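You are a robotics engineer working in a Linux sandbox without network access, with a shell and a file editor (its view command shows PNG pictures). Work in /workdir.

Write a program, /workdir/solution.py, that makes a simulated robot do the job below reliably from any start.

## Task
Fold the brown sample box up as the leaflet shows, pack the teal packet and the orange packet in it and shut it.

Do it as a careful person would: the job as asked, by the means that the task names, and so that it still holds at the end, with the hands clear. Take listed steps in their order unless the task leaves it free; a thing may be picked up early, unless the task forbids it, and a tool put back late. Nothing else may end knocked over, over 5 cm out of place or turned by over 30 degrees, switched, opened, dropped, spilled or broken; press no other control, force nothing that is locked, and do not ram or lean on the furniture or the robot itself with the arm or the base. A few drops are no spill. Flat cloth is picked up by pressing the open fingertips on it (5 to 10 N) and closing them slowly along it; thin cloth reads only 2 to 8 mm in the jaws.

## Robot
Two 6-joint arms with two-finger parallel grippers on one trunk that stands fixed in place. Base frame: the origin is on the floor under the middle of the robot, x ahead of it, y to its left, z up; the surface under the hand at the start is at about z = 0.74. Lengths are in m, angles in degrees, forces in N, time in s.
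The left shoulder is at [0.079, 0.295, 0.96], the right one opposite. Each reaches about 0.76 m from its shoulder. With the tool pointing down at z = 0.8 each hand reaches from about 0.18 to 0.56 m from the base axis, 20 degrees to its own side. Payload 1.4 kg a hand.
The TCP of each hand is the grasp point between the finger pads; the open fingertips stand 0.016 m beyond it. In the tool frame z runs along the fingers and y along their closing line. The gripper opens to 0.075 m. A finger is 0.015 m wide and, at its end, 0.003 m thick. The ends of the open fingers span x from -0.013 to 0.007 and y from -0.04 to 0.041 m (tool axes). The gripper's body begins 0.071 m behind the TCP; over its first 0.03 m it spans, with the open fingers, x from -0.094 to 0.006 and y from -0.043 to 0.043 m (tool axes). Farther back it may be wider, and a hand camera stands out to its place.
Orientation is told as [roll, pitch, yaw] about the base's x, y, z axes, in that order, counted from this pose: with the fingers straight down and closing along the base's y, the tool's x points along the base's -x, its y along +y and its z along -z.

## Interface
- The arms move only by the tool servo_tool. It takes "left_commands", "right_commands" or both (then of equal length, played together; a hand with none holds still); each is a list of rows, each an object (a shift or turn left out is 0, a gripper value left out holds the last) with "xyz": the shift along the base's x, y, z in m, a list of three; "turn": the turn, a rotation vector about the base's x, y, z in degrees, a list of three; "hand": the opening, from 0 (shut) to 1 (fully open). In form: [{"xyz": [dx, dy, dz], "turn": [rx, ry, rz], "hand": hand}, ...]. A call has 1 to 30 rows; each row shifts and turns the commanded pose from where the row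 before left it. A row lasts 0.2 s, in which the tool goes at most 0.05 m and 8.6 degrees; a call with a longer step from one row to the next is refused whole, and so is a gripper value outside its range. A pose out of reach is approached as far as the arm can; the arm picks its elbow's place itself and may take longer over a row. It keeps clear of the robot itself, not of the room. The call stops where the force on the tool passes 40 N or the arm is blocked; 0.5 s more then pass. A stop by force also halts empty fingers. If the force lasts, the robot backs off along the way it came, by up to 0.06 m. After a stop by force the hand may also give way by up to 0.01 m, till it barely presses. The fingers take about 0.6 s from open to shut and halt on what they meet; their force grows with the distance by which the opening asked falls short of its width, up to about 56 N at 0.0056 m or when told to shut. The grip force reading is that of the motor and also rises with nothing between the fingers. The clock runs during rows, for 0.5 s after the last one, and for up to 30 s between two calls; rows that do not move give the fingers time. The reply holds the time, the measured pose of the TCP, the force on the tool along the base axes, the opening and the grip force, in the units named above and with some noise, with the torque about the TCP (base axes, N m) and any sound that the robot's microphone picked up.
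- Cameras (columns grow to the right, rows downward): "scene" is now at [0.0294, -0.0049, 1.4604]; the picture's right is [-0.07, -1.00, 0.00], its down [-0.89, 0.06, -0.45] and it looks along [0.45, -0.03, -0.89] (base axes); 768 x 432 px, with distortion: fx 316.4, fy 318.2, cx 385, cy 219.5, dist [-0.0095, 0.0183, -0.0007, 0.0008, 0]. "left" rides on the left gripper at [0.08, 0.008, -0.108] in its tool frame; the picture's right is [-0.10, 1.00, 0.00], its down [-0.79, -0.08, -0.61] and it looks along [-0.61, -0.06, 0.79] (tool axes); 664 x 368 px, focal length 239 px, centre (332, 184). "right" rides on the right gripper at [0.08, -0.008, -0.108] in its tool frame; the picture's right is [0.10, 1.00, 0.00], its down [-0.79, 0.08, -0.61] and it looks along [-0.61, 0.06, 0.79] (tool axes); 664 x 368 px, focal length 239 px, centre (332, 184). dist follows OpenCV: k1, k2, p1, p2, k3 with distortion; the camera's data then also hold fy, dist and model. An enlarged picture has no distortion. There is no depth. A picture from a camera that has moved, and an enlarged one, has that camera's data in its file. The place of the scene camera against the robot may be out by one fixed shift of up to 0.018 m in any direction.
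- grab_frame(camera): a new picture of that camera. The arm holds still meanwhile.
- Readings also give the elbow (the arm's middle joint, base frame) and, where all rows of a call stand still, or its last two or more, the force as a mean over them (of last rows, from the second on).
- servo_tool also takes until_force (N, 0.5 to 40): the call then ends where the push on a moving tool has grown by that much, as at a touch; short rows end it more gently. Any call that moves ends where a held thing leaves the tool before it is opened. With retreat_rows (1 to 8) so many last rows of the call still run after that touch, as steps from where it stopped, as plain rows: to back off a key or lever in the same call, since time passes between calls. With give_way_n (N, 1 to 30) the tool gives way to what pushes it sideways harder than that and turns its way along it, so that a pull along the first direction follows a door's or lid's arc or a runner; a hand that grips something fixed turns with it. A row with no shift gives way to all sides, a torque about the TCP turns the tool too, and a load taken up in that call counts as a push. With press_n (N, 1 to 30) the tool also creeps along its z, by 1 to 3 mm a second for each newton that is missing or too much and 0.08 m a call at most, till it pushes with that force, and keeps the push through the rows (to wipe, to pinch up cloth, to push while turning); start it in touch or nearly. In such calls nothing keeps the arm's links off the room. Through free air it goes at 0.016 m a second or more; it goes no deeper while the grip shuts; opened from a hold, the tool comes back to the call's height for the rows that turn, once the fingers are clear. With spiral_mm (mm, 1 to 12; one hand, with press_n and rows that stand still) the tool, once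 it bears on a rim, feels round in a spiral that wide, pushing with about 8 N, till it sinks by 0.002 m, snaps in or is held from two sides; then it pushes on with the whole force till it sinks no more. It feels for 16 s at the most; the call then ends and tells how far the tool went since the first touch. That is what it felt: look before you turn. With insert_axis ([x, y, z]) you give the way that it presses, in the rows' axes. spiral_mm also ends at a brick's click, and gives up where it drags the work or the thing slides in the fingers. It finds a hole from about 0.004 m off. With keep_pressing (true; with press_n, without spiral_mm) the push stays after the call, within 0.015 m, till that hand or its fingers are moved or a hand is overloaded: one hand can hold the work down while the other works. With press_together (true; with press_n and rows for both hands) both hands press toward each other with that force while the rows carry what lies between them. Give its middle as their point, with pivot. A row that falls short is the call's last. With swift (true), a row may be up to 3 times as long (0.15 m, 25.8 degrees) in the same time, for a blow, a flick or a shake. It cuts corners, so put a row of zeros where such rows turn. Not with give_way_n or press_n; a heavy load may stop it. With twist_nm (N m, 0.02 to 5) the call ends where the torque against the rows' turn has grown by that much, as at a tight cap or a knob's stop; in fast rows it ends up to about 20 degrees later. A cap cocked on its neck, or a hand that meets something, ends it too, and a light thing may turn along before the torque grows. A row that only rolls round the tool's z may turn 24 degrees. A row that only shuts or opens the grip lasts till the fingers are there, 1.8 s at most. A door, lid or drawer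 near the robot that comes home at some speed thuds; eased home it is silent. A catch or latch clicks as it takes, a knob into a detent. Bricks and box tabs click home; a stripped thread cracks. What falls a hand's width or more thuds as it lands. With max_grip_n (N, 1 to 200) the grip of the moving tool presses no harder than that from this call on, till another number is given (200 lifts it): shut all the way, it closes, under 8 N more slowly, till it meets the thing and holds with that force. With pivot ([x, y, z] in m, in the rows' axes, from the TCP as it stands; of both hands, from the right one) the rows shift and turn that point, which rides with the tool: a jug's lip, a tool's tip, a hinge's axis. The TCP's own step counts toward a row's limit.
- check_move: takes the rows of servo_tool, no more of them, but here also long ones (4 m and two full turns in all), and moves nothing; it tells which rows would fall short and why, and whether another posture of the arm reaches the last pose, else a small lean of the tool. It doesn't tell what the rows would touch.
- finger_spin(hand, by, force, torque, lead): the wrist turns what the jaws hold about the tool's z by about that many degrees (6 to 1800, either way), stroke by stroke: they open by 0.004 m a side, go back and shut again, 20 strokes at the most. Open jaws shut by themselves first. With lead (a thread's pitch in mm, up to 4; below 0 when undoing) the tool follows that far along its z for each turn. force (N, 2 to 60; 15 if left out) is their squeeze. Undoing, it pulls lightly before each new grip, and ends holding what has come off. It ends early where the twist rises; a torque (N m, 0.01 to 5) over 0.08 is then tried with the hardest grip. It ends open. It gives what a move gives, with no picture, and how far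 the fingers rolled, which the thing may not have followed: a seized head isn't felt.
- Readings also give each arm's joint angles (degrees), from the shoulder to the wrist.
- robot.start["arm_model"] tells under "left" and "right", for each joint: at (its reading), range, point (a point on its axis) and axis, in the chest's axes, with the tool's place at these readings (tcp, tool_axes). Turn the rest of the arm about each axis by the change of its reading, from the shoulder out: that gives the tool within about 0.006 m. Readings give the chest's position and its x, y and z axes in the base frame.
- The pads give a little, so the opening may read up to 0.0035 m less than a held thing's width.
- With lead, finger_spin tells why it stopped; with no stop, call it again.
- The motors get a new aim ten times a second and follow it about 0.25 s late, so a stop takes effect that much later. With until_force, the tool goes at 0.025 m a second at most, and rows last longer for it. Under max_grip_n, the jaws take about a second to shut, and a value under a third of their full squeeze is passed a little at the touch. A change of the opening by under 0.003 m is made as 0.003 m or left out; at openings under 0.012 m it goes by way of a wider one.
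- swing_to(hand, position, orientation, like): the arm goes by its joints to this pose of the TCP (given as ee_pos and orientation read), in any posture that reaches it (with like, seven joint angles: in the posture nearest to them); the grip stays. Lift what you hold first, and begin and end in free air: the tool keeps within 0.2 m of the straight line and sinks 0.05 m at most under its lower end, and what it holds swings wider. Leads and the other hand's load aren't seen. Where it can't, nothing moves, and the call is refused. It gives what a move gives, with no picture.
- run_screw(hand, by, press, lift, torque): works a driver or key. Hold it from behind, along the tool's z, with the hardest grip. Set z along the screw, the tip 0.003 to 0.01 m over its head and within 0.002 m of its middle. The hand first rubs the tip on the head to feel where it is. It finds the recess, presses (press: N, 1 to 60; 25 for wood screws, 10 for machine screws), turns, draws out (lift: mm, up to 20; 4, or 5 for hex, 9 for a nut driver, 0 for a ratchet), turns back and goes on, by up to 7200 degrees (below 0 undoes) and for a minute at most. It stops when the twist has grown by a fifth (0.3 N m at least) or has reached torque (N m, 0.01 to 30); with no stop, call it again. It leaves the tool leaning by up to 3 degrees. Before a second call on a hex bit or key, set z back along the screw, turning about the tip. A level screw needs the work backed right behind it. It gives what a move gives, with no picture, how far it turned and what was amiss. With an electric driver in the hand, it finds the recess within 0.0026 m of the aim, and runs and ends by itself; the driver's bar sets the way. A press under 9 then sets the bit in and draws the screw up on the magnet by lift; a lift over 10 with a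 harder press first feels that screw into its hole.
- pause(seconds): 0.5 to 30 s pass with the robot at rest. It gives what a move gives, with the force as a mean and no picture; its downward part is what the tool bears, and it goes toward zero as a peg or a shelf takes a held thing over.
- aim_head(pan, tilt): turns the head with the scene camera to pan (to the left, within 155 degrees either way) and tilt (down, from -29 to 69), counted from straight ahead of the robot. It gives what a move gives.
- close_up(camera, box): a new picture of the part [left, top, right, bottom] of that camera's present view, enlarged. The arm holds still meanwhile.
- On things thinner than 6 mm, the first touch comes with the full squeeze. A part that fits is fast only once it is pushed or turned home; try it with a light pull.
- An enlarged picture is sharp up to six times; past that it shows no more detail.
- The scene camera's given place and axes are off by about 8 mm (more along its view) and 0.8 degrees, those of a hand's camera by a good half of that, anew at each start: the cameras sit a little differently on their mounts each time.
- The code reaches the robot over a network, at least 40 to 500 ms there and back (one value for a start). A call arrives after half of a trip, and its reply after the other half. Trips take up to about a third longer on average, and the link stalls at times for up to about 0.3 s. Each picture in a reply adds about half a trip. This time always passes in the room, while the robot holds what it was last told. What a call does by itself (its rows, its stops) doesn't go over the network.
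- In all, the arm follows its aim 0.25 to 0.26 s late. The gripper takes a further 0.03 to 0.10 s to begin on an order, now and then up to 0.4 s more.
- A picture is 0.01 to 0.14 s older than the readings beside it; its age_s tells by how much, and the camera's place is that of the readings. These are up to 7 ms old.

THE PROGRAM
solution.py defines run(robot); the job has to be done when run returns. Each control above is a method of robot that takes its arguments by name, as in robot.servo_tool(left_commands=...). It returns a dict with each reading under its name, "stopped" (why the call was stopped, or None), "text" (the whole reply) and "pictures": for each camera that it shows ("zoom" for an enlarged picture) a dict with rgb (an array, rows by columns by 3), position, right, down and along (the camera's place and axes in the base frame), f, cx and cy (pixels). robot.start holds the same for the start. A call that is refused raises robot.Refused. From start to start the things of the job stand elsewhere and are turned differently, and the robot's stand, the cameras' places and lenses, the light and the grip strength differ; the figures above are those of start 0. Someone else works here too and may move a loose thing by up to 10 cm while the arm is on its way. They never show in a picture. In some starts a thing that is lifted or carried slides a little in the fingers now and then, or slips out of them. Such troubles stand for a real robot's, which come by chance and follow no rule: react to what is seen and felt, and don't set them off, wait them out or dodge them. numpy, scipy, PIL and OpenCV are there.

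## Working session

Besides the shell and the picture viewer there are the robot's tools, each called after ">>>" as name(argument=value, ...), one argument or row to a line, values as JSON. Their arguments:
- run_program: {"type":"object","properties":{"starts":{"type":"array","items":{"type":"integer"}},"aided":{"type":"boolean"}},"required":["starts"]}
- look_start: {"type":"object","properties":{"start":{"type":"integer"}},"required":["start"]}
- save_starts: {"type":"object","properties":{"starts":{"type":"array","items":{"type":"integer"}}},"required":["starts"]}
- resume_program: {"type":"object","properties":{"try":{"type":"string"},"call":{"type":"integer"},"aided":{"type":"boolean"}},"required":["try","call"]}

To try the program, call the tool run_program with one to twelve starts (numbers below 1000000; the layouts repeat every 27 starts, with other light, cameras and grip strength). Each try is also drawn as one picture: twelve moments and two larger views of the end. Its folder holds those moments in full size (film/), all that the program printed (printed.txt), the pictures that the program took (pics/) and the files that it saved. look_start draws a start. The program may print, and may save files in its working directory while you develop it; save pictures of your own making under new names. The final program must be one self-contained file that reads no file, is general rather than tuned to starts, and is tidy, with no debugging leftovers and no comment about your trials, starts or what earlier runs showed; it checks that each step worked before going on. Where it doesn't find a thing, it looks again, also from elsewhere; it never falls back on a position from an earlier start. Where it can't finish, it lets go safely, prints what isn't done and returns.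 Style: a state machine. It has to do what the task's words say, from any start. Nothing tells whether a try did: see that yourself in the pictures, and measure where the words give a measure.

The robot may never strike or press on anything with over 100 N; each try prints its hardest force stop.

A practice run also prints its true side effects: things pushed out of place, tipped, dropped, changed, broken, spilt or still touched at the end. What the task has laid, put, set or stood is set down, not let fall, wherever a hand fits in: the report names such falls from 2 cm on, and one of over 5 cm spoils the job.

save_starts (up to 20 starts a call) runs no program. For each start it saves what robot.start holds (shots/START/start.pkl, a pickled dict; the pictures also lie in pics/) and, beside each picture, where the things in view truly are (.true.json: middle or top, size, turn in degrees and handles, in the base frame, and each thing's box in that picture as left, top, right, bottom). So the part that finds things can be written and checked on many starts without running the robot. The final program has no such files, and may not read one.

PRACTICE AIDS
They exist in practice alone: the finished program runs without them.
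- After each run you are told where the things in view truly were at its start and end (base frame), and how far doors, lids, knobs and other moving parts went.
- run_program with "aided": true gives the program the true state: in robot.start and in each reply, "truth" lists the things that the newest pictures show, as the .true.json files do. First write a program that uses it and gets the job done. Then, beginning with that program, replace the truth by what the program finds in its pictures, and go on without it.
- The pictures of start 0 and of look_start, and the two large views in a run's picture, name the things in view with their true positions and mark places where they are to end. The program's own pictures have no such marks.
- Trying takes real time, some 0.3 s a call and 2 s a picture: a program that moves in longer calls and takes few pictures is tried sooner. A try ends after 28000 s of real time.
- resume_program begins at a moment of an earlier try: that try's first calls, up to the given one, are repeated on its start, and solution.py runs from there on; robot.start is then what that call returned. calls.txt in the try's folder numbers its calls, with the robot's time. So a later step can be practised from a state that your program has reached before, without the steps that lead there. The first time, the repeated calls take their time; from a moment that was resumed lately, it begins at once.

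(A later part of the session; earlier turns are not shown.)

```bash
cd /workdir; cat src/h_work.py
```

```text
# ---------------------------------------------------------------- skills

CAMERA_IN_TOOL = np.array([0.08, 0.0, -0.108])
SIGHT_IN_TOOL = unit([-0.3, 0.0, 0.95])
PARKED = np.array([45.0, 10.0, 95.0, 74.0, 0.0, 5.0])
LEAN_ON = 8 * MM
PRESS_ON = 14 * MM
BEAR_DOWN = 26 * MM
GENTLY = 0.12
SLIP = 1.1
RECOGNISED = 0.27
TABLE_TOP = [[x, y, TABLE] for x in (0.22, 0.75) for y in (-0.15, 0.42)]
LID_PARTS = carried_by("back")
SPRUNG_OPEN, SHUT = {"back": 46, "lid": 39, "flap": 56}, {"back": 88, "lid": 88, "flap": 90}
SQUARE_FIRST = [0, -15, 15, -30, 30, -45, 45]
KEPT_SHARE = [0, 15, 60], [0.5, 0.565, 0.6]


class Bench:
    """What is known of the table and the things on it, and the skills that work with them."""

    def __init__(self, robot):
        self.rig = Rig(robot)
        self.left, self.right = self.rig.arms
        self.rng = np.random.default_rng(0)
        self.carton = None
        self.corner = (0.0, -1.0)
        self.things = np.zeros((0, 3))
        self.packets = {}
        self.packed = {}
        self.held = {}
        self.load = None
        self.unsure = {}
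        self.overview = None

    @property
    def locked(self):
        """Whether both tabs of the front wall have been heard to click home."""
        return self.rig.clicks >= 2

    def surroundings(self, arm=None, but=None):
        """All but the carton and the packet named; the other arm counts if this one is given."""
        clouds = [pose(PACKET_DOTS) for colour, pose in self.packets.items() if colour != but]
        found = Obstacles(self.corner, self.things).plus(*clouds)
        other = self.rig.other(arm)
        return found.beside(other, [other.joints], other.width) if arm else found

    def obstacles(self, arm):
        return self.surroundings(arm).plus(self.carton.dots())

    def travel(self, arm, goal, opening=None, obstacles=None):
        """Go through free air to a pose or to joints."""
        arm.drifted(np.zeros(6))
        joints = arm.joints_for(goal) if isinstance(goal, Pose) else goal
        if spare(joints) < 0:
            raise Trouble(f"the {arm.name} arm cannot reach there")
        opening = arm.opening if opening is None else opening
        path = route(arm, joints, obstacles or self.obstacles(arm), max(opening, arm.opening))
        self.rig.drive({arm: path}, openings={arm: opening})

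    def park(self, arm):
        self.travel(arm, PARKED * [arm.side, 1, 1, 1, 1, arm.side], WIDE)

    def lookouts(self, arm, target, obstacles, gap, count, far=0.27):
        """Joints from which the hand's camera has the target in plain sight."""
        found = []
        for _ in range(200 * count):
            R = axes(turn(toward(self.rng.uniform(0, 360)), self.rng.uniform(0, 60)) @ -UP,
                     toward(self.rng.uniform(0, 360)))
            joints = arm.joints_for(Pose(target - R @ (SIGHT_IN_TOOL * self.rng.uniform(0.18, far) + CAMERA_IN_TOOL), R))
            if spare(joints) > 6 and (R @ SIGHT_IN_TOOL)[2] < -0.55 and obstacles.gap(arm, joints, WIDE) > gap:
                found.append(joints)
                if len(found) == count:
                    break
        return found

    def stand_by(self, arm):
        """Take the hand to its own side of the carton, where its camera looks at it."""
        middle = self.carton.at(0, 0, 25)
        options = self.lookouts(arm, middle, self.obstacles(arm), 0.03, 60, far=0.33)

        def cost(joints):
            beside = (arm.side * (hand_skin(arm.pose_of(joints), WIDE) - middle)[:, 1]).min()
            return 3000 * max(0.0, 0.12 - beside) + np.abs(joints - arm.wanted).max()

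        if options:
            self.travel(arm, min(options, key=cost), WIDE)
        else:
            self.park(arm)

    def close_view(self, points):
        """An enlarged picture of these points from the scene camera."""
        pixels = self.overview.project(points)[0]
        middle, size = (pixels.max(0) + pixels.min(0)) / 2, self.overview.size
        half = min(max(((np.ptp(pixels, axis=0) + 30) / size).max(), 0.2), 1.0) * size / 2
        middle = np.clip(middle, half, size - half)
        return self.rig.view("scene", [*(middle - half), *(middle + half)])

    def look(self, **doubt):
        """Measure the carton anew, and with it how far the hands are off and where nearby packets lie."""
        views = [self.close_view(self.carton.corners())] + [self.rig.view(arm.name) for arm in self.rig.arms]
        fit = self.measure(views, doubt)
        if fit.match < RECOGNISED:
            raise Trouble("the carton does not look as it should")
        self.carton, self.unsure = fit.carton, {}
        for arm, drift in zip(self.rig.arms, fit.drifts[1:]):
            arm.drifted(drift)
        self.packets = {colour: find_packet(views[0], colour) or pose for colour, pose in self.packets.items()}

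    def measure(self, views, doubt):
        """The best fit of the carton, which may have tipped onto its back wall or off it unless it is held."""
        if any(self.held.values()) and self.carton.tilt > 5:
            return measured(self.carton, views, {"shift": 0.012, "turn": 5, **doubt})
        creeping = {name: 1.0 for name in ("back", "lid") if self.carton.angles[name] > 20}
        guesses = [self.carton] if self.held else self.postures()
        return max((measured(guess, views, {**creeping, **doubt} if guess.tilt < 5 else {**doubt, "back": 0})
                    for guess in guesses), key=lambda fit: fit.evidence)

    def postures(self):
        """The ways in which the carton can rest by itself."""
        if self.carton.angles["back"] > 70:
            return [self.carton.laid().bent(angles) for angles in (SHUT if self.carton.gape > 16 else {}, SPRUNG_OPEN)]
        return [self.carton.resting(tipped) for tipped in {False, self.carton.angles["back"] > 20}]

    def confirm(self, **doubt):
        """A last look from close by; returns the small motion by which the carton lies off where it was thought."""
        expected = self.carton
        self.look(**doubt)
        distance, angle = self.carton.pose.apart(expected.pose)
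        if distance > 0.025 or angle > 12:
            raise Trouble("the carton has moved")
        return self.carton.laid().pose @ expected.laid().pose.inverse()

    def search(self, near):
        """Views in which to seek a thing that was last known there: from the head, then from the hands."""
        for arm in self.rig.arms:
            self.park(arm)
        yield self.close_view([near + 0.17 * toward(way) for way in range(0, 360, 90)])
        yield self.close_view(TABLE_TOP)
        for spot in [near, self.carton.at(0, 0), *(self.carton.at(*170 * toward(way)) for way in range(0, 360, 60))]:
            for arm in self.rig.arms:
                for joints in self.lookouts(arm, spot, self.obstacles(arm), 0.03, 1, far=0.35):
                    self.travel(arm, joints)
                    yield self.rig.view(arm.name)
                    self.park(arm)

    def make_way(self, arm, postures):
        """Take the other hand, if it is idle, out of the way of these postures."""
        other = self.rig.other(arm)
        swept = Obstacles(self.corner).beside(arm, postures, AJAR)
        if other not in self.held and swept.gap(other, other.joints, other.width) < 0.05:
            self.park(other)

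    def take(self, pinch, plan):
        """Close the fingers on the panel, after a last look; returns the plan fitted to where the carton lies."""
        arm = pinch.arm
        self.make_way(arm, pinch.sweep(self.carton, plan))
        self.travel(arm, pinch.entry(self.carton, plan[0]).back(RUN_UP), AJAR)
        motion = self.confirm(**{pinch.name: 3})
        plan = [carton.moved(motion) for carton in plan]
        pose = pinch.entry(self.carton, plan[0])
        self.rig.follow(arm, [pose.back(RUN_UP)])
        self.rig.settle(arm, 2 * MM)
        self.rig.follow(arm, [pose])
        self.rig.settle(arm)
        self.held[arm] = pinch
        if not self.rig.hold(arm, 200, PINCHED, 2 * MM):
            raise Trouble(f"the {arm.name} fingers did not close on the {pinch.name}")
        self.carton = plan[0]
        return plan

    def grasp(self, options, plan):
        """Take the pinch, out of these, that best leads the carton through the plan."""
        rated = best_pinch(options, plan, self.surroundings(), self.carton)
        return self.take(feasible(rated, f"pinch the {options[0].name}"), plan)

    def lead(self, arm, *cartons, press=LEAN_ON, pace=0.6):
        """Bring the carton by the pinched panel through these states, leaning on the table."""
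        states = through([self.carton, *cartons], 8)
        poses = [self.held[arm].on(carton) + -press * UP for carton in states]
        try:
            self.rig.follow(arm, poses, pace)
        except Trouble:
            self.carton = states[np.argmin([np.dot(pose.apart(arm.pose), [500, 1]) for pose in poses])]
            raise
        self.carton = states[-1]

    def let_go(self, *arms, opening=AJAR):
        for arm in arms:
            if arm in self.held:
                if self.held.pop(arm):
                    self.rig.grip(arm, opening)
                self.withdraw(arm, -arm.goal.R[:, 2] * RUN_UP)

    def withdraw(self, arm, shift):
        """Move the tool that way from where it is, bending aside where the arm does not reach."""
        here = Pose(arm.pose.p, arm.goal.R)
        ends = [Pose(here.p + shift + aside * 0.4 * np.linalg.norm(shift) * way, turn(way, aside * angle) @ here.R)
                for aside in (0, 0.5, 1) for angle in (0, 15) for way in BALL if way @ shift > -MM]
        end, _ = easiest(ends, lambda pose, _: spare(arm.joints_for(pose)), 3.0)
        self.rig.follow(arm, [end or here])

    def overbend(self, arm, plan, most, dwell, press=LEAN_ON):
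        """Hold the pinched panel well past its place, as far as there is room, so that it springs back to there."""
        pinch, last = self.held[arm], plan[-1]
        for angle in np.arange(last.angles[pinch.name], most + 1, 2):
            if best_pinch([pinch], [plan[-1], last.bent({pinch.name: angle})], self.surroundings(arm))[1] < 0.05:
                break
            last = last.bent({pinch.name: angle})
        self.unsure = {pinch.name: 40}
        self.lead(arm, *plan[1:], last, press=press)
        if dwell:
            self.rig.wait(dwell)
        rest = last.angles[pinch.name] * np.interp(dwell, *KEPT_SHARE)
        self.lead(arm, last.bent({pinch.name: rest + 11}), press=press)
        self.lead(arm, self.carton.laid(), press=0)
        self.let_go(arm)
        self.carton = self.carton.bent({pinch.name: rest})
        self.look(**{pinch.name: 8})

    def wall_pinches(self, arm, name):
        """Pinches on a side wall that keep above the packets, and above the table where the wall leans far out."""
        out = 29 if self.packed or self.carton.angles[name] < 45 else 23
        return pinches(arm, name, [out], [0, -25, 25], SQUARE_FIRST)

    def carry(self, goal, suits=lambda carton: False):
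        """Bring the carton by a side wall to that place, or to one that suits, with as many grips as it takes."""
        walls = [self.wall_pinches(arm, name) for arm in (self.right, self.left) for name in SIDES
                 if self.carton.angles[name] > 30]
        for _ in range(6):
            ways = [(options, between(self.carton, Carton(goal.pose, self.carton.angles), share))
                    for share in (1.0, 0.7, 0.4, 0.2) for options in walls]
            way, score = easiest(ways, lambda way, _: best_pinch(*way, self.surroundings(), self.carton, 0.6)[1], 0.6)
            if score < FEASIBLE:
                spots = [(x, y, 19.5 if self.packed else 1.5) for x in (0, -30, 30) for y in (0, -25, 25)]
                self.drag(self.rig.arms, spots, capped((goal.pose.p - self.carton.pose.p) * [1, 1, 0], 0.07))
            else:
                arm = way[0][0].arm
                self.lead(arm, *self.grasp(*way)[1:], press=2 * MM)
                self.let_go(arm)
                self.look()
            distance, angle = self.carton.pose.apart(goal.pose)
            if distance < 0.025 and angle < 8 or suits(self.carton):
                return
        raise Trouble("the carton could not be brought into place")

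    def best_place(self, rate, yaws):
        """The nearest place on the table where the carton is rated well even if it lies a little askew."""
        rest = cKDTree(self.surroundings().points)

        def rating(place, floor):
            score = (place.dots().mean(0)[:2] - self.corner - 0.02).min() / 0.02
            if score > floor:
                swept = np.vstack([carton.dots()[::3] for carton in between(self.carton, place, size=15)[1:]])
                score = min(score, rest.query(swept, distance_upper_bound=0.05)[0].min() / 0.02)
            for askew in (-3, 3):
                if score > max(floor, 0.0):
                    score = min(score, rate(place.moved(Pose.about(place.pose.p, UP, askew))))
            return score

        yaws = [yaw for yaw in yaws if abs(yaw + 90 - wrap(self.carton.yaw + 90)) < 172]
        stations = itertools.product((0.38, 0.42, 0.46), self.corner[1] + steps(0.08, 0.28, 0.041), yaws)
        places = sorted((Carton.lying(*place, self.carton.angles) for place in stations),
                        key=lambda place: np.dot(place.pose.apart(self.carton.pose), [500, 1]))
        return easiest(places, rating, 0.8)

    def arrange(self, rate, yaws=range(-210, -59, 15)):
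        """Bring the carton to where the next step is rated well enough; tells whether it lies so now."""
        for wanted in (0.65, 0.4, FEASIBLE):
            here = rate(self.carton)
            if here >= wanted:
                return True
            place, score = self.best_place(rate, yaws)
            if score > max(here + 0.1, FEASIBLE):
                self.carry(place, lambda carton: rate(carton) >= wanted)
        return rate(self.carton) >= FEASIBLE

    def prepare(self, ways, **where):
        """Arrange the carton for one of the ways, each some pinches and what gives their plan, and take hold.

        Returns the arm and the plan.
        """
        def best(carton):
            return easiest(ways, lambda way, _: best_pinch(way[0], way[1](carton), self.surroundings(), carton, 0.9)[1], 0.9)

        self.arrange(lambda carton: best(carton)[1], **where)
        options, plan_for = feasible(best(self.carton), f"pinch the {ways[0][0][0].name}")
        return options[0].arm, self.grasp(options, plan_for(self.carton))

    def team_up(self, team, **where):
        """Arrange the carton for the two strokes that team picks on it, and return them."""
        self.arrange(lambda carton: team(carton)[1], **where)
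        return feasible(team(self.carton), "bring both hands to the carton")

    def begin(self, stroke, frame):
        """Bring the hand to the start of a stroke."""
        self.make_way(stroke.arm, stroke.sweep(frame))
        self.travel(stroke.arm, *stroke.on(frame)[0])
        self.held[stroke.arm] = None

    def pin(self, stroke, frame, press=PRESS_ON):
        """From the start of a pin's stroke, press on the thing."""
        arm, (pose, _) = stroke.arm, stroke.on(frame)[0]
        self.rig.follow(arm, [pose])
        self.rig.settle(arm, 2 * MM)
        self.rig.follow(arm, [pose + -(HOVER * MM + press) * UP], GENTLY)

    def slide(self, arms, frame, spots, shift, around, own=NOTHING, press=PRESS_ON):
        """Push a thing, with its own points, along the table under the fingertips of an arm, which is returned."""
        ends = [(frame + way, around.plus(own + way)) for way in (0 * shift, shift)]
        rated = easiest(pins(arms, spots, (0, 15, 28, 42, 55)), lambda pin, floor: min(pin.rate(*end, floor) for end in ends))
        stroke = feasible(rated, "slide a thing that has to be moved")
        self.begin(stroke, frame)
        self.pin(stroke, frame, press)
        self.rig.follow(stroke.arm, [stroke.arm.goal + SLIP * shift], 0.3)
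        self.let_go(stroke.arm)
        return stroke.arm

    def drag(self, arms, spots, shift):
        """Slide the carton under fingertips on one of these spots (mm) of its base."""
        before = self.carton
        arm = self.slide(arms, before.pose, spots, shift, self.surroundings(), before.dots())
        self.carton = before.moved(Pose(0.85 * shift))
        self.stand_by(arm)
        self.look()
```

```bash
cd /workdir; sed -n 1,400p src/i_job.py
```

```text
# ---------------------------------------------------------------- the job

SAG = 12
DOUBLE_WALL = 9.5 * MM
FOLDED_FRONT = {"front": 90, "top": 82, "inner": 98, **dict.fromkeys(SIDES + EARS, 90)}
SQUARE_WING = 87
FLUSH = 4.5
FLATTENING = [(45, 50), (40, 25), (18, 25), (3, 25), (-8, 24), (-16, 21), (-22, 16), (-25, 10)]
GRIP_DEPTH = 11
PACKET_GRIP = 8
PACKET_GRIPS = [turn(ACROSS, lean) @ axes(-UP, flip * ACROSS) for lean, flip in ((15, -1), (0, 1), (27, -1))]
SETTING_DOWN = [(22, 80), (22, 40), (32, 30), (28, 19.5 - GRIP_DEPTH)]
MOST_TRIES = {"decide": 200, "recover": 30}


def setting_down(half, arm, R):
    """The stroke that puts a packet into one half of the box, with a finger sliding down close to the side wall."""
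    return Stroke(arm, [(half * x, 5, z, 0, 54) for x, z in SETTING_DOWN], R)


class Job(Bench):
    """The state machine. Each state does one step, looks at the result and returns the next state."""

    def __init__(self, robot):
        super().__init__(robot)
        self.tries = Counter()
        self.calibrated = False
        self.pressed = False
        self.order = list(COLOURS)
        self.laid = set()

    def survey(self):
        for arm in self.rig.arms:
            self.rig.swing(arm, PARKED * [arm.side, 1, 1, 1, 1, arm.side])
        for pan, tilt in ((0, 58), (-20, 52), (20, 52)):
            self.rig.call("aim_head", pan=pan, tilt=tilt)
            self.overview = self.rig.view("scene")
            fit = self.spot(Carton.lying(0.4, 0.0, 0.0), {})
            if fit.match > 0.2:
                self.carton = fit.carton
                self.take_stock()
                return self.calibrate
        raise Trouble("the blank is not to be seen")

    def spot(self, carton, doubt):
        """The best fit of a carton folded like this one, anywhere in the overview."""
        guesses = brown_guesses(carton, self.overview)
        view = self.close_view(np.vstack([guess.corners() for guess in guesses]))
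        return max((measured(guess, [view], doubt) for guess in guesses), key=lambda fit: fit.evidence)

    def take_stock(self):
        """Find the table's edges, the packets and the other things in the overview."""
        self.corner = table_corner(self.overview, self.carton)
        view = self.close_view(TABLE_TOP)
        found = {colour: find_packet(view, colour) or find_packet(self.overview, colour) for colour in COLOURS}
        self.packets = {colour: pose for colour, pose in found.items() if pose}
        known = [self.carton.corners([name]) for name in NAMES] + [p(PACKET_CORNERS) for p in self.packets.values()]
        self.things = other_things(self.overview, self.corner, known)

    def calibrate(self):
        calibration = Calibration(self.rig, self.carton)
        before = self.close_view(self.carton.corners())
        calibration.sight(before, (8, 6, 4, 3, 2, 1.5))
        for arm in self.rig.arms:
            obstacles = self.obstacles(arm).plus(self.carton.dots() + 0.02 * UP)
            options = [joints for far in (0.25, 0.33) for y in (-40, 30, 90)
                       for joints in self.lookouts(arm, self.carton.at(0, y), obstacles, 0.025, 40, far)]
            chosen = options[:1]
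            while len(chosen) < 9:
                chosen.append(max(options, key=lambda q: min(np.linalg.norm((q - c)[3:] * [1, 1, 0.6]) for c in chosen)))
            for joints in sorted(chosen, key=lambda q: q[5]):
                self.travel(arm, joints, WIDE, obstacles)
                calibration.sight(self.rig.view(arm.name), (28, 20, 14, 10, 7, 5, 3, 2, 1.5))
                calibration.solve()
            self.park(arm)
        for view in list(calibration.sightings):
            calibration.sight(view, (8, 6, 4, 3, 2, 1.5))
        calibration.solve()
        self.carton = calibration.carton
        before.place(self.rig.camera_of(before))
        then, now = (measured(self.carton, [view], {}).carton for view in (before, self.close_view(self.carton.corners())))
        if np.abs(then.corners() - now.corners()).max() > 5 * MM:
            raise Trouble("the blank was moved meanwhile")
        self.overview = self.rig.view("scene")
        self.take_stock()
        self.calibrated = True
        return self.decide

    def lacking(self):
        """The states whose work is still to be done, in the leaflet's order."""
        angles = self.carton.angles

        def least(names):
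            return min(angles[name] for name in names)

        tucked = self.carton.gape < 16 and angles["flap"] > 72
        work = [(self.lay_flat, self.carton.tilt > 10),
                (self.first_side, angles[self.right_side()] < 30 and abs(abs(self.carton.yaw) - 90) < 50),
                (self.turn_round, angles["side+"] < 30),
                (self.second_side, angles["side-"] < 30),
                (self.square_side, not self.locked and least(SIDES) < 79),
                (self.turn_ear, not self.locked and least(EARS) < 76),
                (self.raise_front, angles["front"] < 30),
                (self.lock_front, not self.locked),
                (self.raise_back, angles["back"] < 25),
                (self.raise_wing, least(WINGS) < 35),
                (self.square_wing, not tucked and least(WINGS) < SQUARE_WING),
                (self.bend_flap, angles["flap"] < 35),
                (self.bend_lid, angles["lid"] < 26),
                (self.reseat, set(self.packed) - self.laid),
                (self.pack, len(self.packed) < len(COLOURS)),
                (self.shut, not tucked),
                (self.press_home, not self.pressed or self.carton.gape > FLUSH)]
        return [state for state, lacks in work if lacks]

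    def decide(self):
        return [*self.lacking(), self.finish][0]

    def lay_flat(self):
        """Set the carton, which has tipped over a crease, back on its base."""
        walls = [self.wall_pinches(arm, name) for arm in self.rig.arms for name in SIDES]
        plan = [self.carton, self.carton.resting(False)]
        options = max(walls, key=lambda options: best_pinch(options, plan, self.surroundings(), self.carton)[1])
        self.lead(options[0].arm, self.grasp(options, plan)[-1], press=0)
        self.let_go(options[0].arm)
        self.look()
        return self.decide

    def right_side(self):
        return "side+" if self.carton.yaw < 0 else "side-"

    def first_side(self):
        """Slide the side that faces right over the table's edge, where it can be pinched, and raise it."""
        name = self.right_side()
        options = pinches(self.right, name, [23], [0, -20, 20, -35, 35], range(-60, 31, 10))

        def best(carton):
            plans = [[carton.bent({name: first}), carton.bent({name: 50}), carton.moved(Pose([0, 0.03, 0])).bent({name: 100})]
                     for first in (12, 22)]
            return easiest(plans, lambda plan, _: best_pinch(options, plan, self.surroundings(), carton, 0.9)[1], 0.9)

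        plan, score = best(self.carton)
        if score > 0.7:
            self.overbend(self.right, self.grasp(options, plan), 100, 0)
            return self.decide
        x, y, _ = self.carton.pose.p
        shifts = [np.array([np.clip(x, 0.39, 0.42) - x, self.corner[1] + inside * MM - y, 0]) for inside in range(85, 45, -5)]
        shift = feasible(easiest(shifts, lambda shift, _: best(self.carton.moved(Pose(shift)))[1], 0.9), "pinch a side")
        far = -20 if name == "side+" else 20
        self.drag([self.right], [(far, y, 1.5) for y in (30, 0, -30)], shift - [0, 6 * MM, 0])
        return self.decide

    def turn_round(self):
        """Turn a blank whose lid points at the robot, by the side that stands."""
        if self.carton.angles["side-"] < 70:
            return self.square_side
        if self.carton.yaw > 0:
            self.carry(Carton.lying(0.44, self.corner[1] + 0.14, 175))
        self.carry(Carton.lying(0.41, self.corner[1] + 0.07, -100))
        return self.decide

    def second_side(self):
        """Tip the blank by its right side, so that the left hand can pinch the other side."""
        if self.carton.angles["side+"] < 45:
            return self.square_side
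        holds = pinches(self.right, "side+", [23], [0], SQUARE_FIRST)
        grips = pinches(self.left, "side-", [23], [0, -20, 20], range(-30, 61, 10))

        def tipping(carton):
            return [carton, carton.pitched(262, 18).bent({"side+": carton.angles["side+"] - SAG})]

        def raising(tipped):
            flat = tipped.pitched(262, -tipped.tilt).laid()
            return [tipped.bent({"side-": 15}), flat.bent({"side-": 50}), flat.bent({"side-": 100})]

        def rate(carton):
            plan = tipping(carton)
            score = best_pinch(grips, raising(plan[-1]), self.surroundings(), plan[-1], 0.9)[1]
            score = min(score, (carton.at(0, 250)[1] - self.corner[1]) / 0.02)
            return min(score, best_pinch(holds, plan, self.surroundings(), carton, 0.9)[1]) if score > 0 else score

        self.arrange(rate, yaws=range(-120, -59, 10))
        self.lead(self.right, *self.grasp(holds, tipping(self.carton))[1:], press=0)
        self.stand_by(self.left)
        self.look(**{"side+": 4})
        plan = self.grasp(grips, raising(self.carton))
        self.let_go(self.right)
        self.park(self.right)
        self.overbend(self.left, plan, 100, 0)
        self.look(**{"side+": 6})
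        return self.decide

    def square_side(self):
        def way(arm, name):
            return (pinches(arm, name, [23, 28, 33], [0], sorted(range(-60, 61, 10), key=abs)),
                    lambda carton: [carton, carton.bent({name: 139})])

        ways = [way(arm, name) for arm in (self.right, self.left) for name in SIDES if 30 <= self.carton.angles[name] < 79]
        self.overbend(*self.prepare(ways), 143, 60)
        return self.decide

    def turn_ear(self):
        """Turn in an ear, bearing on the far end of its side so that the blank stays put."""
        def way(arm, name):
            down, end = (1 if name in ("front ear+", "back ear-") else -1), (1 if "back" in name else -1)

            def plan_for(carton):
                upright = carton.bent({PANELS[name].parent: 89})
                return [upright] + [c.pitched(58 * end, -3 * end) for c in (upright, upright.bent({name: 153}))]

            return pinches(arm, name, [45], [0, -6 * down], down * np.array([90, 75, 105, 60])), plan_for

        ways = [way(arm, name) for name in EARS if self.carton.angles[name] < 76 for arm in (self.right, self.left)]
        self.overbend(*self.prepare(ways), 153, 15, 6 * MM)
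        return self.decide

    def roll(self, name, rest):
        """Fold a wall up by rolling the carton over that crease and back, so that the table does the bending."""
        y = PANELS[name].pivot[1] / MM

        def plan_for(carton):
            return [carton.pitched(y, np.sign(y) * a).bent({name: max(a, carton.angles[name])})
                    for a in 88 - np.abs(steps(-88, 88, 11))]

        arm, plan = self.prepare([(self.wall_pinches(arm, side), plan_for)
                                  for arm in (self.right, self.left) for side in SIDES])
        self.unsure = {name: 40}
        self.lead(arm, *plan[1:9], press=6 * MM)
        self.rig.wait(10)
        self.lead(arm, *plan[9:], press=2 * MM)
        self.carton = self.carton.bent({name: rest})
        self.let_go(arm)
        self.look(**{name: 12})
        return self.decide

    def raise_front(self):
        return self.roll("front", 49)

    def folding_keys(self):
        """The way (y, z, tilt, opening) by which the inner wall is brought up, over the ears and down.

        While it is straight, the back of the inner finger pushes it. Once it is bent, the outer finger raises the front.
        """
        now = Carton(Pose(), self.carton.angles)
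        up = now.bent({"front": 90, "top": now.angles["top"] + 15})
        start, way = now.bent({"front": now.angles["front"] - 20}), []
        if now.angles["top"] + now.angles["inner"] < 60:
            for state in through([start, up, up.bent({"top": 92, "inner": 18})], 15):
                face, edge = (state.on("inner", 0, -116.5 - out, -2)[1:] / MM for out in (31, 45))
                z = min(face[1], edge[1] - 17) if edge[0] < face[0] else face[1]
                way.append((min(face[0], edge[0] - 0.36 * (edge[1] - z)) - 25, z, 0, 46))
            way.insert(0, (min(way[0][0], now.on("inner", 0, -164.5)[1] / MM - 39), *way[0][1:]))
        else:
            for state, tilt in [(state, 35) for state in between(start, up)] + [(up, 22), (up, 10)]:
                way.append((*state.on("front", 0, -100, -2)[1:] / MM + 33 * toward(tilt)[:2], tilt, 66))
        y, z, tilt, opening = way[0]
        return [(y, z + 40, tilt, opening), *way, (-50, 27, 0, 46), (-47, 22, 0, 32), (-49, 14, 0, 26)]

    def wall_press(self, arm, joints, carton):
        """The other hand's easiest way onto the top of the front wall, beside the arm that pinches it."""
        edgewise = itertools.product([-58], (0, -20, -35, 20), (45, 30, 60), (0, 180, 35, 215, -35, 145))
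        flatwise = [(-58 + 8 * np.sign(across), across, along, spin)
                    for across in (-50, -60, 50, 60) for along in (0, 20, 35) for spin in (90, 270)]
        presses = [Stroke(self.rig.other(arm), [(end * 55, y, 51 + z, 0, 0) for z in (HOVER, -3)],
                          turn(ACROSS, across) @ turn(ALONG, end * along) @ axes(-UP, toward(spin)))
                   for y, across, along, spin in [*edgewise, *flatwise] for end in (1, -1)]
        return best_helper(presses, arm, [joints], PINCHED, carton.pose, self.surroundings())

    def folding_team(self, carton):
        pushes = [push for x in (0, -22, 22)
                  for push in strokes(self.rig.arms, [(x, *key) for key in self.folding_keys()])]
        holds = pins(self.rig.arms, [(x, y, 1.5) for y in (95, 135, 175) for x in (0, -40, 40)
                                     if (carton.at(x, y)[:2] - self.corner).min() > 0.012])
        spared = carton.dots([name for name in NAMES if "front" not in name and name not in ("top", "inner")])

        def pressing(push):
            return self.wall_press(push.arm, push.arm.joints_for(push.on(carton.pose)[-1][0]), carton)[1]

        return best_team(pushes, holds, carton.pose, self.surroundings(), (spared, carton.dots()), pressing)

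    def lock_front(self):
        """Fold the inner wall down and pinch it to the front wall, while the other hand presses its tabs home."""
        push, hold = self.team_up(self.folding_team)
        arm = push.arm
        self.begin(hold, self.carton.pose)
        self.begin(push, self.carton.pose)
        self.confirm()
        self.pin(hold, self.carton.pose, BEAR_DOWN)
        keys = push.on(self.carton.pose)
        self.rig.follow(arm, [keys[0][0]])
        self.rig.settle(arm)
        self.unsure = {"front": 30, "inner": 30}
        for opening, stage in itertools.groupby(keys, key=lambda key: key[1]):
            self.rig.grip(arm, opening, max_grip_n=15)
            self.rig.insist(arm, [pose for pose, _ in stage], np.eye(3) if opening > 0.04 else [UP], 0.045, 5 * MM)
        self.held[arm] = Pinch(arm, "front", 0, 0, 0, 1)
        self.pinch_walls(arm, keys[-1][0])
        self.carton = self.carton.bent(FOLDED_FRONT)
        self.let_go(hold.arm)
        if not self.locked:
            self.press_tabs(arm)
        self.let_go(arm)
        self.look()
        return self.decide

    def pinch_walls(self, arm, pose):
        """Squeeze the inner wall against the front wall, easing upward if its tabs catch on the base."""
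        for rise in (0, 7, 14):
            self.rig.follow(arm, [pose + rise * MM * UP])
            self.rig.squeeze(arm, DOUBLE_WALL, 30)
            if arm.width < 14 * MM:
                break
        self.rig.follow(arm, [pose + -LEAN_ON * UP])
        if not self.locked:
            self.rig.squeeze(arm, 0.0, 30)
        if not 7 * MM < arm.width < 14 * MM:
            raise Trouble("the inner wall did not fold down")

    def press_tabs(self, arm):
        """Press on the top of the front wall, which that arm pinches, and work its fingers till the tabs click."""
        press, score = self.wall_press(arm, arm.joints, self.carton)
        if score < -0.7:
            raise Trouble("the top of the front wall is out of reach")
        self.begin(press, self.carton.pose)
        self.confirm()
        self.unsure = {"front": 30, "inner": 30}
        for depth in (14, 24, 36, 48):
            self.pin(press, self.carton.pose, depth * MM)
            for opening in (DOUBLE_WALL + 3.5 * MM, DOUBLE_WALL, 0.0):
                if not self.locked:
                    self.rig.squeeze(arm, opening, 30)
            if self.locked:
                return self.let_go(press.arm)
        raise Trouble("the tabs did not click home")

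    def raise_back(self):
        return self.roll("back", 38)

    def bend_on_lid(self, names, peak, most, dwell, yaws):
        def way(arm, name):
            end = -1 if name == "wing-" else 1
            return (pinches(arm, name, [22], -end * np.array([20, 5]), end * np.array([15, 0, 30, -15, 45, -30])),
                    lambda carton: [carton.bent({name: max(12, carton.angles[name])}), carton.bent({name: peak})])

        ways = [way(arm, name) for name in names for arm in (self.right, self.left)]
        self.overbend(*self.prepare(ways, yaws=yaws), most, dwell, 3 * MM)
        return self.decide

    def raise_wing(self):
        return self.bend_on_lid([n for n in WINGS if self.carton.angles[n] < 35], 105, 115, 0, range(-150, -29, 15))

    def wing_team(self, name, carton):
        """The strokes for folding a wing flat onto the lid and for pressing the lid onto the table meanwhile."""
        end, back = (1 if name == "wing+" else -1), carton.angles["back"]
        keys = [(end * (67.2 + out), 180, z, 0, 0) for out, z in FLATTENING]
        pushes = [Stroke(arm, keys, turn(ACROSS, along) @ turn(ALONG, end * lean) @ axes(-UP, toward(spin)))
                  for along in (0, 15, -15, 30, -30) for lean in (25, 15) for spin in (0, 180, 30, 210, -30, 150)
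                  for arm in self.rig.arms]
        holds = [Stroke(arm, [(-end * x, 61.5 + out * toward(a)[0], HOVER + out * toward(a)[1], 0, 0)
                              for a in steps(back + 8, 0, 12)], R)
                 for R in downward((15, 28, 40)) if end * R[0, 2] > 0.1
                 for arm in self.rig.arms for x, out in ((30, 115), (30, 85))]
        tipped = carton.resting(True)
        frame = tipped.frames["back"]
        spared = tipped.dots([other for other in NAMES if other != name]), tipped.dots()
        team, score = best_team(pushes, holds, frame, self.surroundings(), spared)
        return team, min(score, (frame([0, 0.19, 0])[:2] - self.corner).min() / 0.03)

    def square_wing(self):
        """Fold each wing flat onto the lid, so that it springs back to a little past square."""
        names = [name for name in WINGS if self.carton.angles[name] < SQUARE_WING]
        self.arrange(lambda carton: min(self.wing_team(name, carton)[1] for name in names), range(-165, -14, 15))
        for name in names:
            push, hold = feasible(self.wing_team(name, self.carton), f"fold the {name} flat")
            tipped = self.carton.resting(True)
            self.begin(hold, tipped.frames["back"])
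            poses = [pose for pose, _ in hold.on(tipped.frames["back"])]
            self.rig.follow(hold.arm, [*poses, poses[-1] + -(HOVER * MM + BEAR_DOWN) * UP], 0.2)
            self.carton = tipped
            self.begin(push, tipped.frames["back"])
            self.look()
            poses = [pose for pose, _ in push.on(self.carton.frames["back"])]
            self.rig.follow(push.arm, poses[:2])
            self.rig.settle(push.arm)
            self.unsure = {name: 30}
            self.rig.insist(push.arm, [*poses[2:], poses[-1] + -5 * MM * UP], most=0.05, within=3.5 * MM)
            self.rig.wait(min(8 * self.tries["square_wing"], 60))
            self.rig.follow(push.arm, poses[::-1], 0.3)
            self.carton = self.carton.bent({name: 93})
            self.let_go(push.arm, hold.arm)
            self.look(**{name: 8})
        return self.decide

    def bend_flap(self):
        return self.bend_on_lid(["flap"], 100, 104, 0, range(-195, 1, 15))

    def bend_lid(self):
        """Lay the back wall on the table and raise the lid from it by a wing, so that its crease gives."""
```

```bash
cd /workdir; sed -n 400,740p src/i_job.py
```

```text
        """Lay the back wall on the table and raise the lid from it by a wing, so that its crease gives."""
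        def plan_for(carton):
            back = carton.angles["back"]
            tipped = [carton.bent({"lid": angle}).pitched(61.5, back) for angle in (back, 68, back)]
            return [carton, *tipped, carton.bent({"lid": 38, **dict.fromkeys(WINGS, 100)})]

        ways = [(pinches(arm, name, [19], end * np.array([0, 15, -15]), end * np.array([45, 30, 60, 15, 0, 75])), plan_for)
                for arm in self.rig.arms for name, end in zip(WINGS, (1, -1))]
        arm, plan = self.prepare(ways, yaws=range(-195, 1, 15))
        self.unsure = {"lid": 30}
        self.lead(arm, *plan[1:3])
        self.rig.wait(15)
        self.lead(arm, plan[3], press=5 * MM)
        self.lead(arm, plan[4], press=MM)
        self.let_go(arm)
        self.carton = self.carton.bent({name: plan[0].angles[name] for name in WINGS})
        self.look(lid=10)
        return self.decide

    def locate(self, colour):
        """Find a packet anew, in the box or on the table."""
        for view in self.search(self.packets.get(colour, self.carton.pose).p):
            boxed, lying = boxed_at(view, colour, self.carton), find_packet(view, colour)
            if boxed is not None:
                self.packets.pop(colour, None)
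                self.packed[colour] = boxed
                return
            if lying:
                self.packets[colour] = lying
                return
        raise Trouble(f"the {colour} packet is not to be seen")

    def way_onto(self, colour, packet, arm, R, carton):
        """The way down onto a packet with the tool's axes at R to it, the easier of its two frames and the rating."""
        stroke = Stroke(arm, [(0, 0, 60, 0, 70), (0, 0, 9 - GRIP_DEPTH, 0, 70)], R)
        frames = [packet @ Pose(R=turn(UP, half)) for half in (0, 180)]
        around = self.surroundings(but=colour).plus(carton.dots())
        return stroke, *easiest(frames, lambda frame, floor: stroke.rate(frame, around, floor))

    def grips_on(self, colour, packet):
        """Each arm and tool axes by which the packet can be taken across its width."""
        return [(arm, R) for R in PACKET_GRIPS for arm in self.rig.arms
                if self.way_onto(colour, packet, arm, R, self.carton)[2] > 0.4]

    def way_in(self, carton, options, also=lambda stroke: 2.0):
        """The easiest of these strokes into the box, which may brush its side walls, and its rating."""
        walls = Obstacles(self.corner, self.things).plus(carton.dots(set(HINGES) - set(SIDES)))

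        def rate(stroke, floor):
            score = stroke.rate(carton.pose, walls, floor)
            return min(score, also(stroke)) if score > floor else score

        return easiest(options, rate, 0.9)

    def draw_near(self):
        """Slide a packet that is hard to take toward the nearest place where it is easy, or make room for that."""
        colour = min(self.packets, key=self.order.index)
        packet, around = self.packets[colour], self.surroundings(but=colour).plus(self.carton.dots())
        rest = cKDTree(around.points)

        def rate(shift, _):
            swept = np.vstack([packet(PACKET_CORNERS) + part * shift for part in (0.25, 0.5, 0.75, 1)])
            free = min(rest.query(swept)[0].min(), (swept[:, :2] - self.corner).min()) > 0.012
            return len(self.grips_on(colour, packet + 0.75 * shift)) if free else -1

        shift, count = easiest([far * toward(way) for far in steps(0.04, 0.24, 0.041) for way in range(0, 360, 20)], rate, 3)
        if count < 1:
            self.order.reverse()
            self.arrange(lambda carton: cdist(carton.corners(), [packet.p - 0.1 * ACROSS]).min() / 0.1 - 0.8)
        else:
            self.slide(self.rig.arms, packet, [(0, 0, 9)], capped(shift, 0.1), around, press=LEAN_ON)
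        return self.decide

    def pack(self):
        """Take the next packet to a free half of the box, which is first put where that is easy."""
        for colour in [colour for colour in COLOURS if colour not in self.packed]:
            self.locate(colour)
        if not self.packets or set(self.packed) - self.laid:
            return self.decide
        colour, *later = sorted(self.packets, key=self.order.index)
        grips = {colour: self.grips_on(colour, packet) for colour, packet in self.packets.items()}
        if not grips[colour]:
            return self.draw_near
        half = self.free_half(colour)

        def best(carton, colour, half):
            return self.way_in(carton, [setting_down(half, *grip) for grip in grips[colour]],
                               lambda put: self.way_onto(colour, self.packets[colour], put.arm, put.R, carton)[2])

        def rate(carton):
            score = best(carton, colour, half)[1]
            for other in later:
                score = min(score, max(0.5, best(carton, other, -half)[1])) if score > 0.5 and grips[other] else score
            return min(score, max(0.5, self.closing_team(carton)[1])) if score > 0.5 else score

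        if not self.arrange(rate, yaws=range(-210, 31, 15)):
            return self.draw_near
        put = best(self.carton, colour, half)[0]
        self.pick_up(colour, *self.way_onto(colour, self.packets[colour], put.arm, put.R, self.carton)[:2])
        self.make_way(put.arm, put.sweep(self.carton.pose))
        self.bring(put.arm, put.on(self.carton.pose)[0][0])
        self.confirm()
        self.set_down(colour, put)
        return self.decide

    def free_half(self, colour):
        """The half of the box (1 or -1 along its x) that the other packet leaves to this one."""
        taken = [place[0] for other, place in self.packed.items() if other != colour]
        return -1 if sum(taken) > 0 else 1

    def pick_up(self, colour, stroke, frame):
        """Centre the hand over a packet on the table by its own camera, and lift it."""
        arm = stroke.arm
        self.begin(stroke, frame)
        for tolerance in (25 * MM, 6 * MM):
            seen = find_packet(self.rig.view(arm.name), colour)
            if not seen or np.linalg.norm(seen.p - frame.p) > tolerance:
                raise Trouble(f"the {colour} packet is not where it was")
            frame = min((seen @ Pose(R=turn(UP, half)) for half in (0, 180)), key=lambda pose: pose.apart(frame)[1])
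            self.rig.follow(arm, [stroke.on(frame)[0][0]])
            self.rig.settle(arm)
        self.lift(colour, arm, stroke.on(frame)[1][0])

    def lift(self, colour, arm, grip):
        """Go down round a packet till the fingertips touch what it lies on, rise a little, take it and raise it."""
        self.rig.follow(arm, [grip + -13 * MM * UP], 0.2)
        self.rig.follow(arm, [grip + (arm.pose.p[2] - grip.p[2] + 5 * MM) * UP], 0.2)
        self.rig.settle(arm, 2 * MM)
        self.held[arm] = True
        if not self.rig.hold(arm, PACKET_GRIP, PACKET[0], 5 * MM):
            raise Trouble(f"the fingers did not close on the {colour} packet")
        del self.held[arm]
        self.packets.pop(colour, None)
        self.packed.pop(colour, None)
        self.laid.discard(colour)
        self.load = arm, arm.pose
        self.withdraw(arm, 0.055 * UP)

    def bring(self, arm, pose):
        """Travel with a packet in the fingers."""
        obstacles = self.obstacles(arm)
        self.travel(arm, pose, None, obstacles.plus(*(obstacles.points + 0.025 * toward(way) for way in range(0, 360, 90))))
        if abs(arm.width - PACKET[0]) > 5 * MM:
            raise Trouble("the packet has left the fingers")

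    def set_down(self, colour, put):
        """Lower a packet onto the base of the box, let go and see where it lies."""
        arm, (above, inside, beside, down) = put.arm, (pose for pose, _ in put.on(self.carton.pose))
        for pose in (above, inside):
            self.rig.follow(arm, [pose], 0.3)
            self.rig.settle(arm, 1.5 * MM)
        self.rig.follow(arm, [beside, down + -4 * MM * UP], GENTLY)
        if arm.pose.p[2] - down.p[2] > PACKET[2] or abs(arm.width - PACKET[0]) > 5 * MM:
            raise Trouble(f"the {colour} packet was not brought down to the base")
        self.rig.grip(arm, arm.width + 7 * MM)
        self.load = None
        self.laid.add(colour)
        self.rig.follow(arm, [beside, inside, above], 0.3)
        self.look()
        self.locate(colour)

    def reseat(self):
        """Take up a packet that has dropped into the box, if the fingers fit round it, and set it down properly."""
        colour = min(set(self.packed) - self.laid)
        self.laid.add(colour)
        x, y, _ = self.packed[colour] / MM
        keys = [(np.clip(x, -25, 25), np.clip(y, 3, 12), z, 0, 60) for z in (80, 19.5 - GRIP_DEPTH)]
        take, score = self.way_in(self.carton, [Stroke(arm, keys, R) for R in PACKET_GRIPS for arm in self.rig.arms])
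        if abs(x) < 32 and score > FEASIBLE:
            self.begin(take, self.carton.pose)
            self.confirm()
            (above, _), (grip, _) = take.on(self.carton.pose)
            self.rig.follow(take.arm, [above])
            self.rig.settle(take.arm)
            half = self.free_half(colour) if len(self.packed) > 1 else math.copysign(1, x)
            self.lift(colour, take.arm, grip)
            self.set_down(colour, setting_down(half, take.arm, take.R))
        return self.decide

    def closing_keys(self, carton):
        """The keys of the hand that cups the lid and back wall, and of the one that stops the box and tucks the flap."""
        now = Carton(Pose(), carton.angles)
        back, lid, flap = (carton.angles[name] for name in ("back", "lid", "flap"))

        def cup(back, lid, out, tilt, off=(0, 0)):
            y, z = now.bent({"back": back, "lid": lid}).on("lid", 0, 109.6 + out, -3)[1:] / MM + off + 35 * toward(tilt)[:2]
            return 0, y, z, tilt, 70

        def paddle(angle, off, tilt):
            return 0, *(now.bent({"back": 87, "lid": 65, "flap": angle}).on("flap", 0, 262.3, -2)[1:] / MM + off), tilt, 0

        stop, hold, low = (0, -67, 36, 48, 0), cup(89, 63, 62, -32), cup(89, 77, 62, -27)
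        return [(cup(back, lid, 42, -55, (40, 20)), (0, -90, 46, 48, 0)),
                (cup(back, lid, 42, -55, (12, 0)), stop),
                (cup(52, lid + 7, 40, -52), stop),
                (cup(70, lid + 16, 40, -48), stop),
                (cup(90, 56, 42, -45), stop),
                (cup(90, 60, 52, -37), stop),
                (hold, (0, -100, 46, 48, 0)),
                (hold, paddle(flap, (-22, -6), 0)),
                (hold, paddle(flap, (-8, -9), 0)),
                (hold, paddle(70, (-3, -8), 5)),
                (hold, paddle(90, (-3, -5), 15)),
                (hold, (0, -42, 63, 24, 0)),
                (low, (0, -36, 61, 24, 0)),
                (low, (0, -85, 66, 24, 0)),
                (cup(89, 83, 64, -22), (0, -100, 75, 24, 0)),
                (cup(89, 83, 64, -22, (20, 45)), (0, -100, 75, 24, 0))]

    def closing_team(self, carton):
        cups, tucks = (strokes(self.rig.arms, keys) for keys in zip(*self.closing_keys(carton)))
        return best_team(cups, tucks, carton.pose, self.surroundings())

    def shut(self):
        """Bring the lid down with its wings inside, then push the flap in behind the front wall."""
        cup, tuck = team = self.team_up(self.closing_team, yaws=range(-210, 31, 15))

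        def go(*stages):
            for stage in stages:
                self.rig.together({stroke.arm: stroke.on(frame)[stage] for stroke in team})
                self.rig.settle(cup.arm, 3 * MM)

        for stroke in team:
            self.begin(stroke, self.carton.pose)
        self.confirm()
        frame = self.carton.pose
        go(0)
        self.rig.settle(tuck.arm)
        self.unsure = {"back": 30, "lid": 30, "flap": 20}
        go(*range(1, 8))
        self.carton = self.carton.bent({"back": 89, "lid": 63})
        self.look(back=5, lid=10)
        frame = self.carton.pose
        self.unsure = {"back": 10, "lid": 10, "flap": 20, **dict.fromkeys(WINGS, 8)}
        if self.carton.gape > 47:
            raise Trouble("a wing has caught on the side of the box")
        go(*range(7, 11))
        self.rig.insist(tuck.arm, [tuck.on(frame)[11][0]], [frame.R @ turn(ACROSS, 24) @ ALONG], 0.02)
        go(*range(12, 16))
        self.held.clear()
        self.pressed = False
        self.carton = self.carton.bent(SHUT)
        self.look(back=3, lid=10)
        return self.decide

    def press_home(self):
        """Press on the seam between lid and front wall, which stops the fingertips where the lid is flush."""
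        keys = [(0, -54, 85, 0, 40), (0, -54, 62, 0, 40)]
        ways = [Stroke(arm, keys, turn(ACROSS, lean) @ axes(-UP, toward(spin)))
                for lean in (0, 10, -10) for arm in self.rig.arms for spin in (10, -10, 170, 190)]
        stroke = feasible(best_stroke(ways, self.carton.pose, self.surroundings()), "press the lid home")
        self.begin(stroke, self.carton.pose)
        self.confirm()
        self.rig.follow(stroke.arm, [stroke.on(self.carton.pose)[0][0]])
        self.rig.settle(stroke.arm)
        self.rig.follow(stroke.arm, [stroke.arm.goal + -(36 * MM + LEAN_ON) * UP], GENTLY)
        self.let_go(stroke.arm)
        self.pressed = True
        self.carton = self.carton.bent({"lid": 180 - self.carton.angles["back"]})
        self.look(lid=5)
        return self.decide

    def finish(self):
        """With the hands clear, see that the box stays shut."""
        for arm in self.rig.arms:
            self.stand_by(arm)
        self.rig.wait(3)
        self.look(back=3, lid=6)
        for arm in self.rig.arms:
            self.park(arm)
        return self.decide if self.lacking() else None

    def free_hands(self):
        """Set down what is held, let go and take the hands away."""
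        if self.load and abs(self.load[0].width - PACKET[0]) < 5 * MM:
            arm, place = self.load
            self.withdraw(arm, max(0.0, place.p[2] + 0.07 - arm.pose.p[2]) * UP)
            with suppress(Trouble):
                self.bring(arm, place + 0.04 * UP)
            self.withdraw(arm, (place.p[2] - 3 * MM - arm.pose.p[2]) * UP)
            self.held[arm] = True
        self.load = None
        for arm, pinch in self.held.items():
            if isinstance(pinch, Pinch) and arm.width > MM and self.carton.tilt > 2:
                with suppress(Trouble):
                    self.lead(arm, self.carton.resting(False), press=0)
        for arm in sorted(self.held, key=lambda arm: bool(self.held[arm])):
            self.let_go(arm, opening=WIDE if arm.width > 6 * MM else AJAR)
            self.withdraw(arm, 0.05 * UP)
        for arm in sorted(self.rig.arms, key=lambda arm: -arm.pose.p[2]):
            self.park(arm)

    def recover(self):
        """After trouble: free the hands and see afresh how the carton lies."""
        if not self.calibrated:
            return self.survey
        self.free_hands()
        doubt = {**{name: 2 for name in (LID_PARTS if self.locked else HINGES) if self.carton.angles[name] > 20}, **self.unsure}
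        self.overview = self.rig.view("scene")
        self.carton = max((self.spot(guess, doubt) for guess in self.postures()), key=lambda fit: fit.evidence).carton
        for arm in self.rig.arms:
            self.stand_by(arm)
        self.look(**doubt)
        if self.locked or self.carton.angles["front"] > 75:
            self.carton = self.carton.bent(FOLDED_FRONT)
        return self.decide

    def give_up(self):
        with suppress(Trouble):
            self.free_hands()
        undone = [state.__name__.replace("_", " ") for state in self.lacking()] if self.calibrated else ["anything"]
        print("Not done:", ", ".join(undone or ["the last check"]))

    def step(self, state):
        """Run one state, unless it has been tried too often, and return the next."""
        name = state.__name__
        self.tries[name] += 1
        if self.tries[name] > MOST_TRIES.get(name, 12):
            return self.give_up()
        try:
            following = state()
        except (Trouble, ValueError) as trouble:
            print(f"{name}: {trouble}")
            for arm in self.rig.arms:
                arm.mishaps.append(arm.joints)
            return self.recover
        if name not in MOST_TRIES:
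            for arm in self.rig.arms:
                arm.mishaps.clear()
        return following


def run(robot):
    job = Job(robot)
    state = job.survey
    while state:
        state = job.step(state)
```

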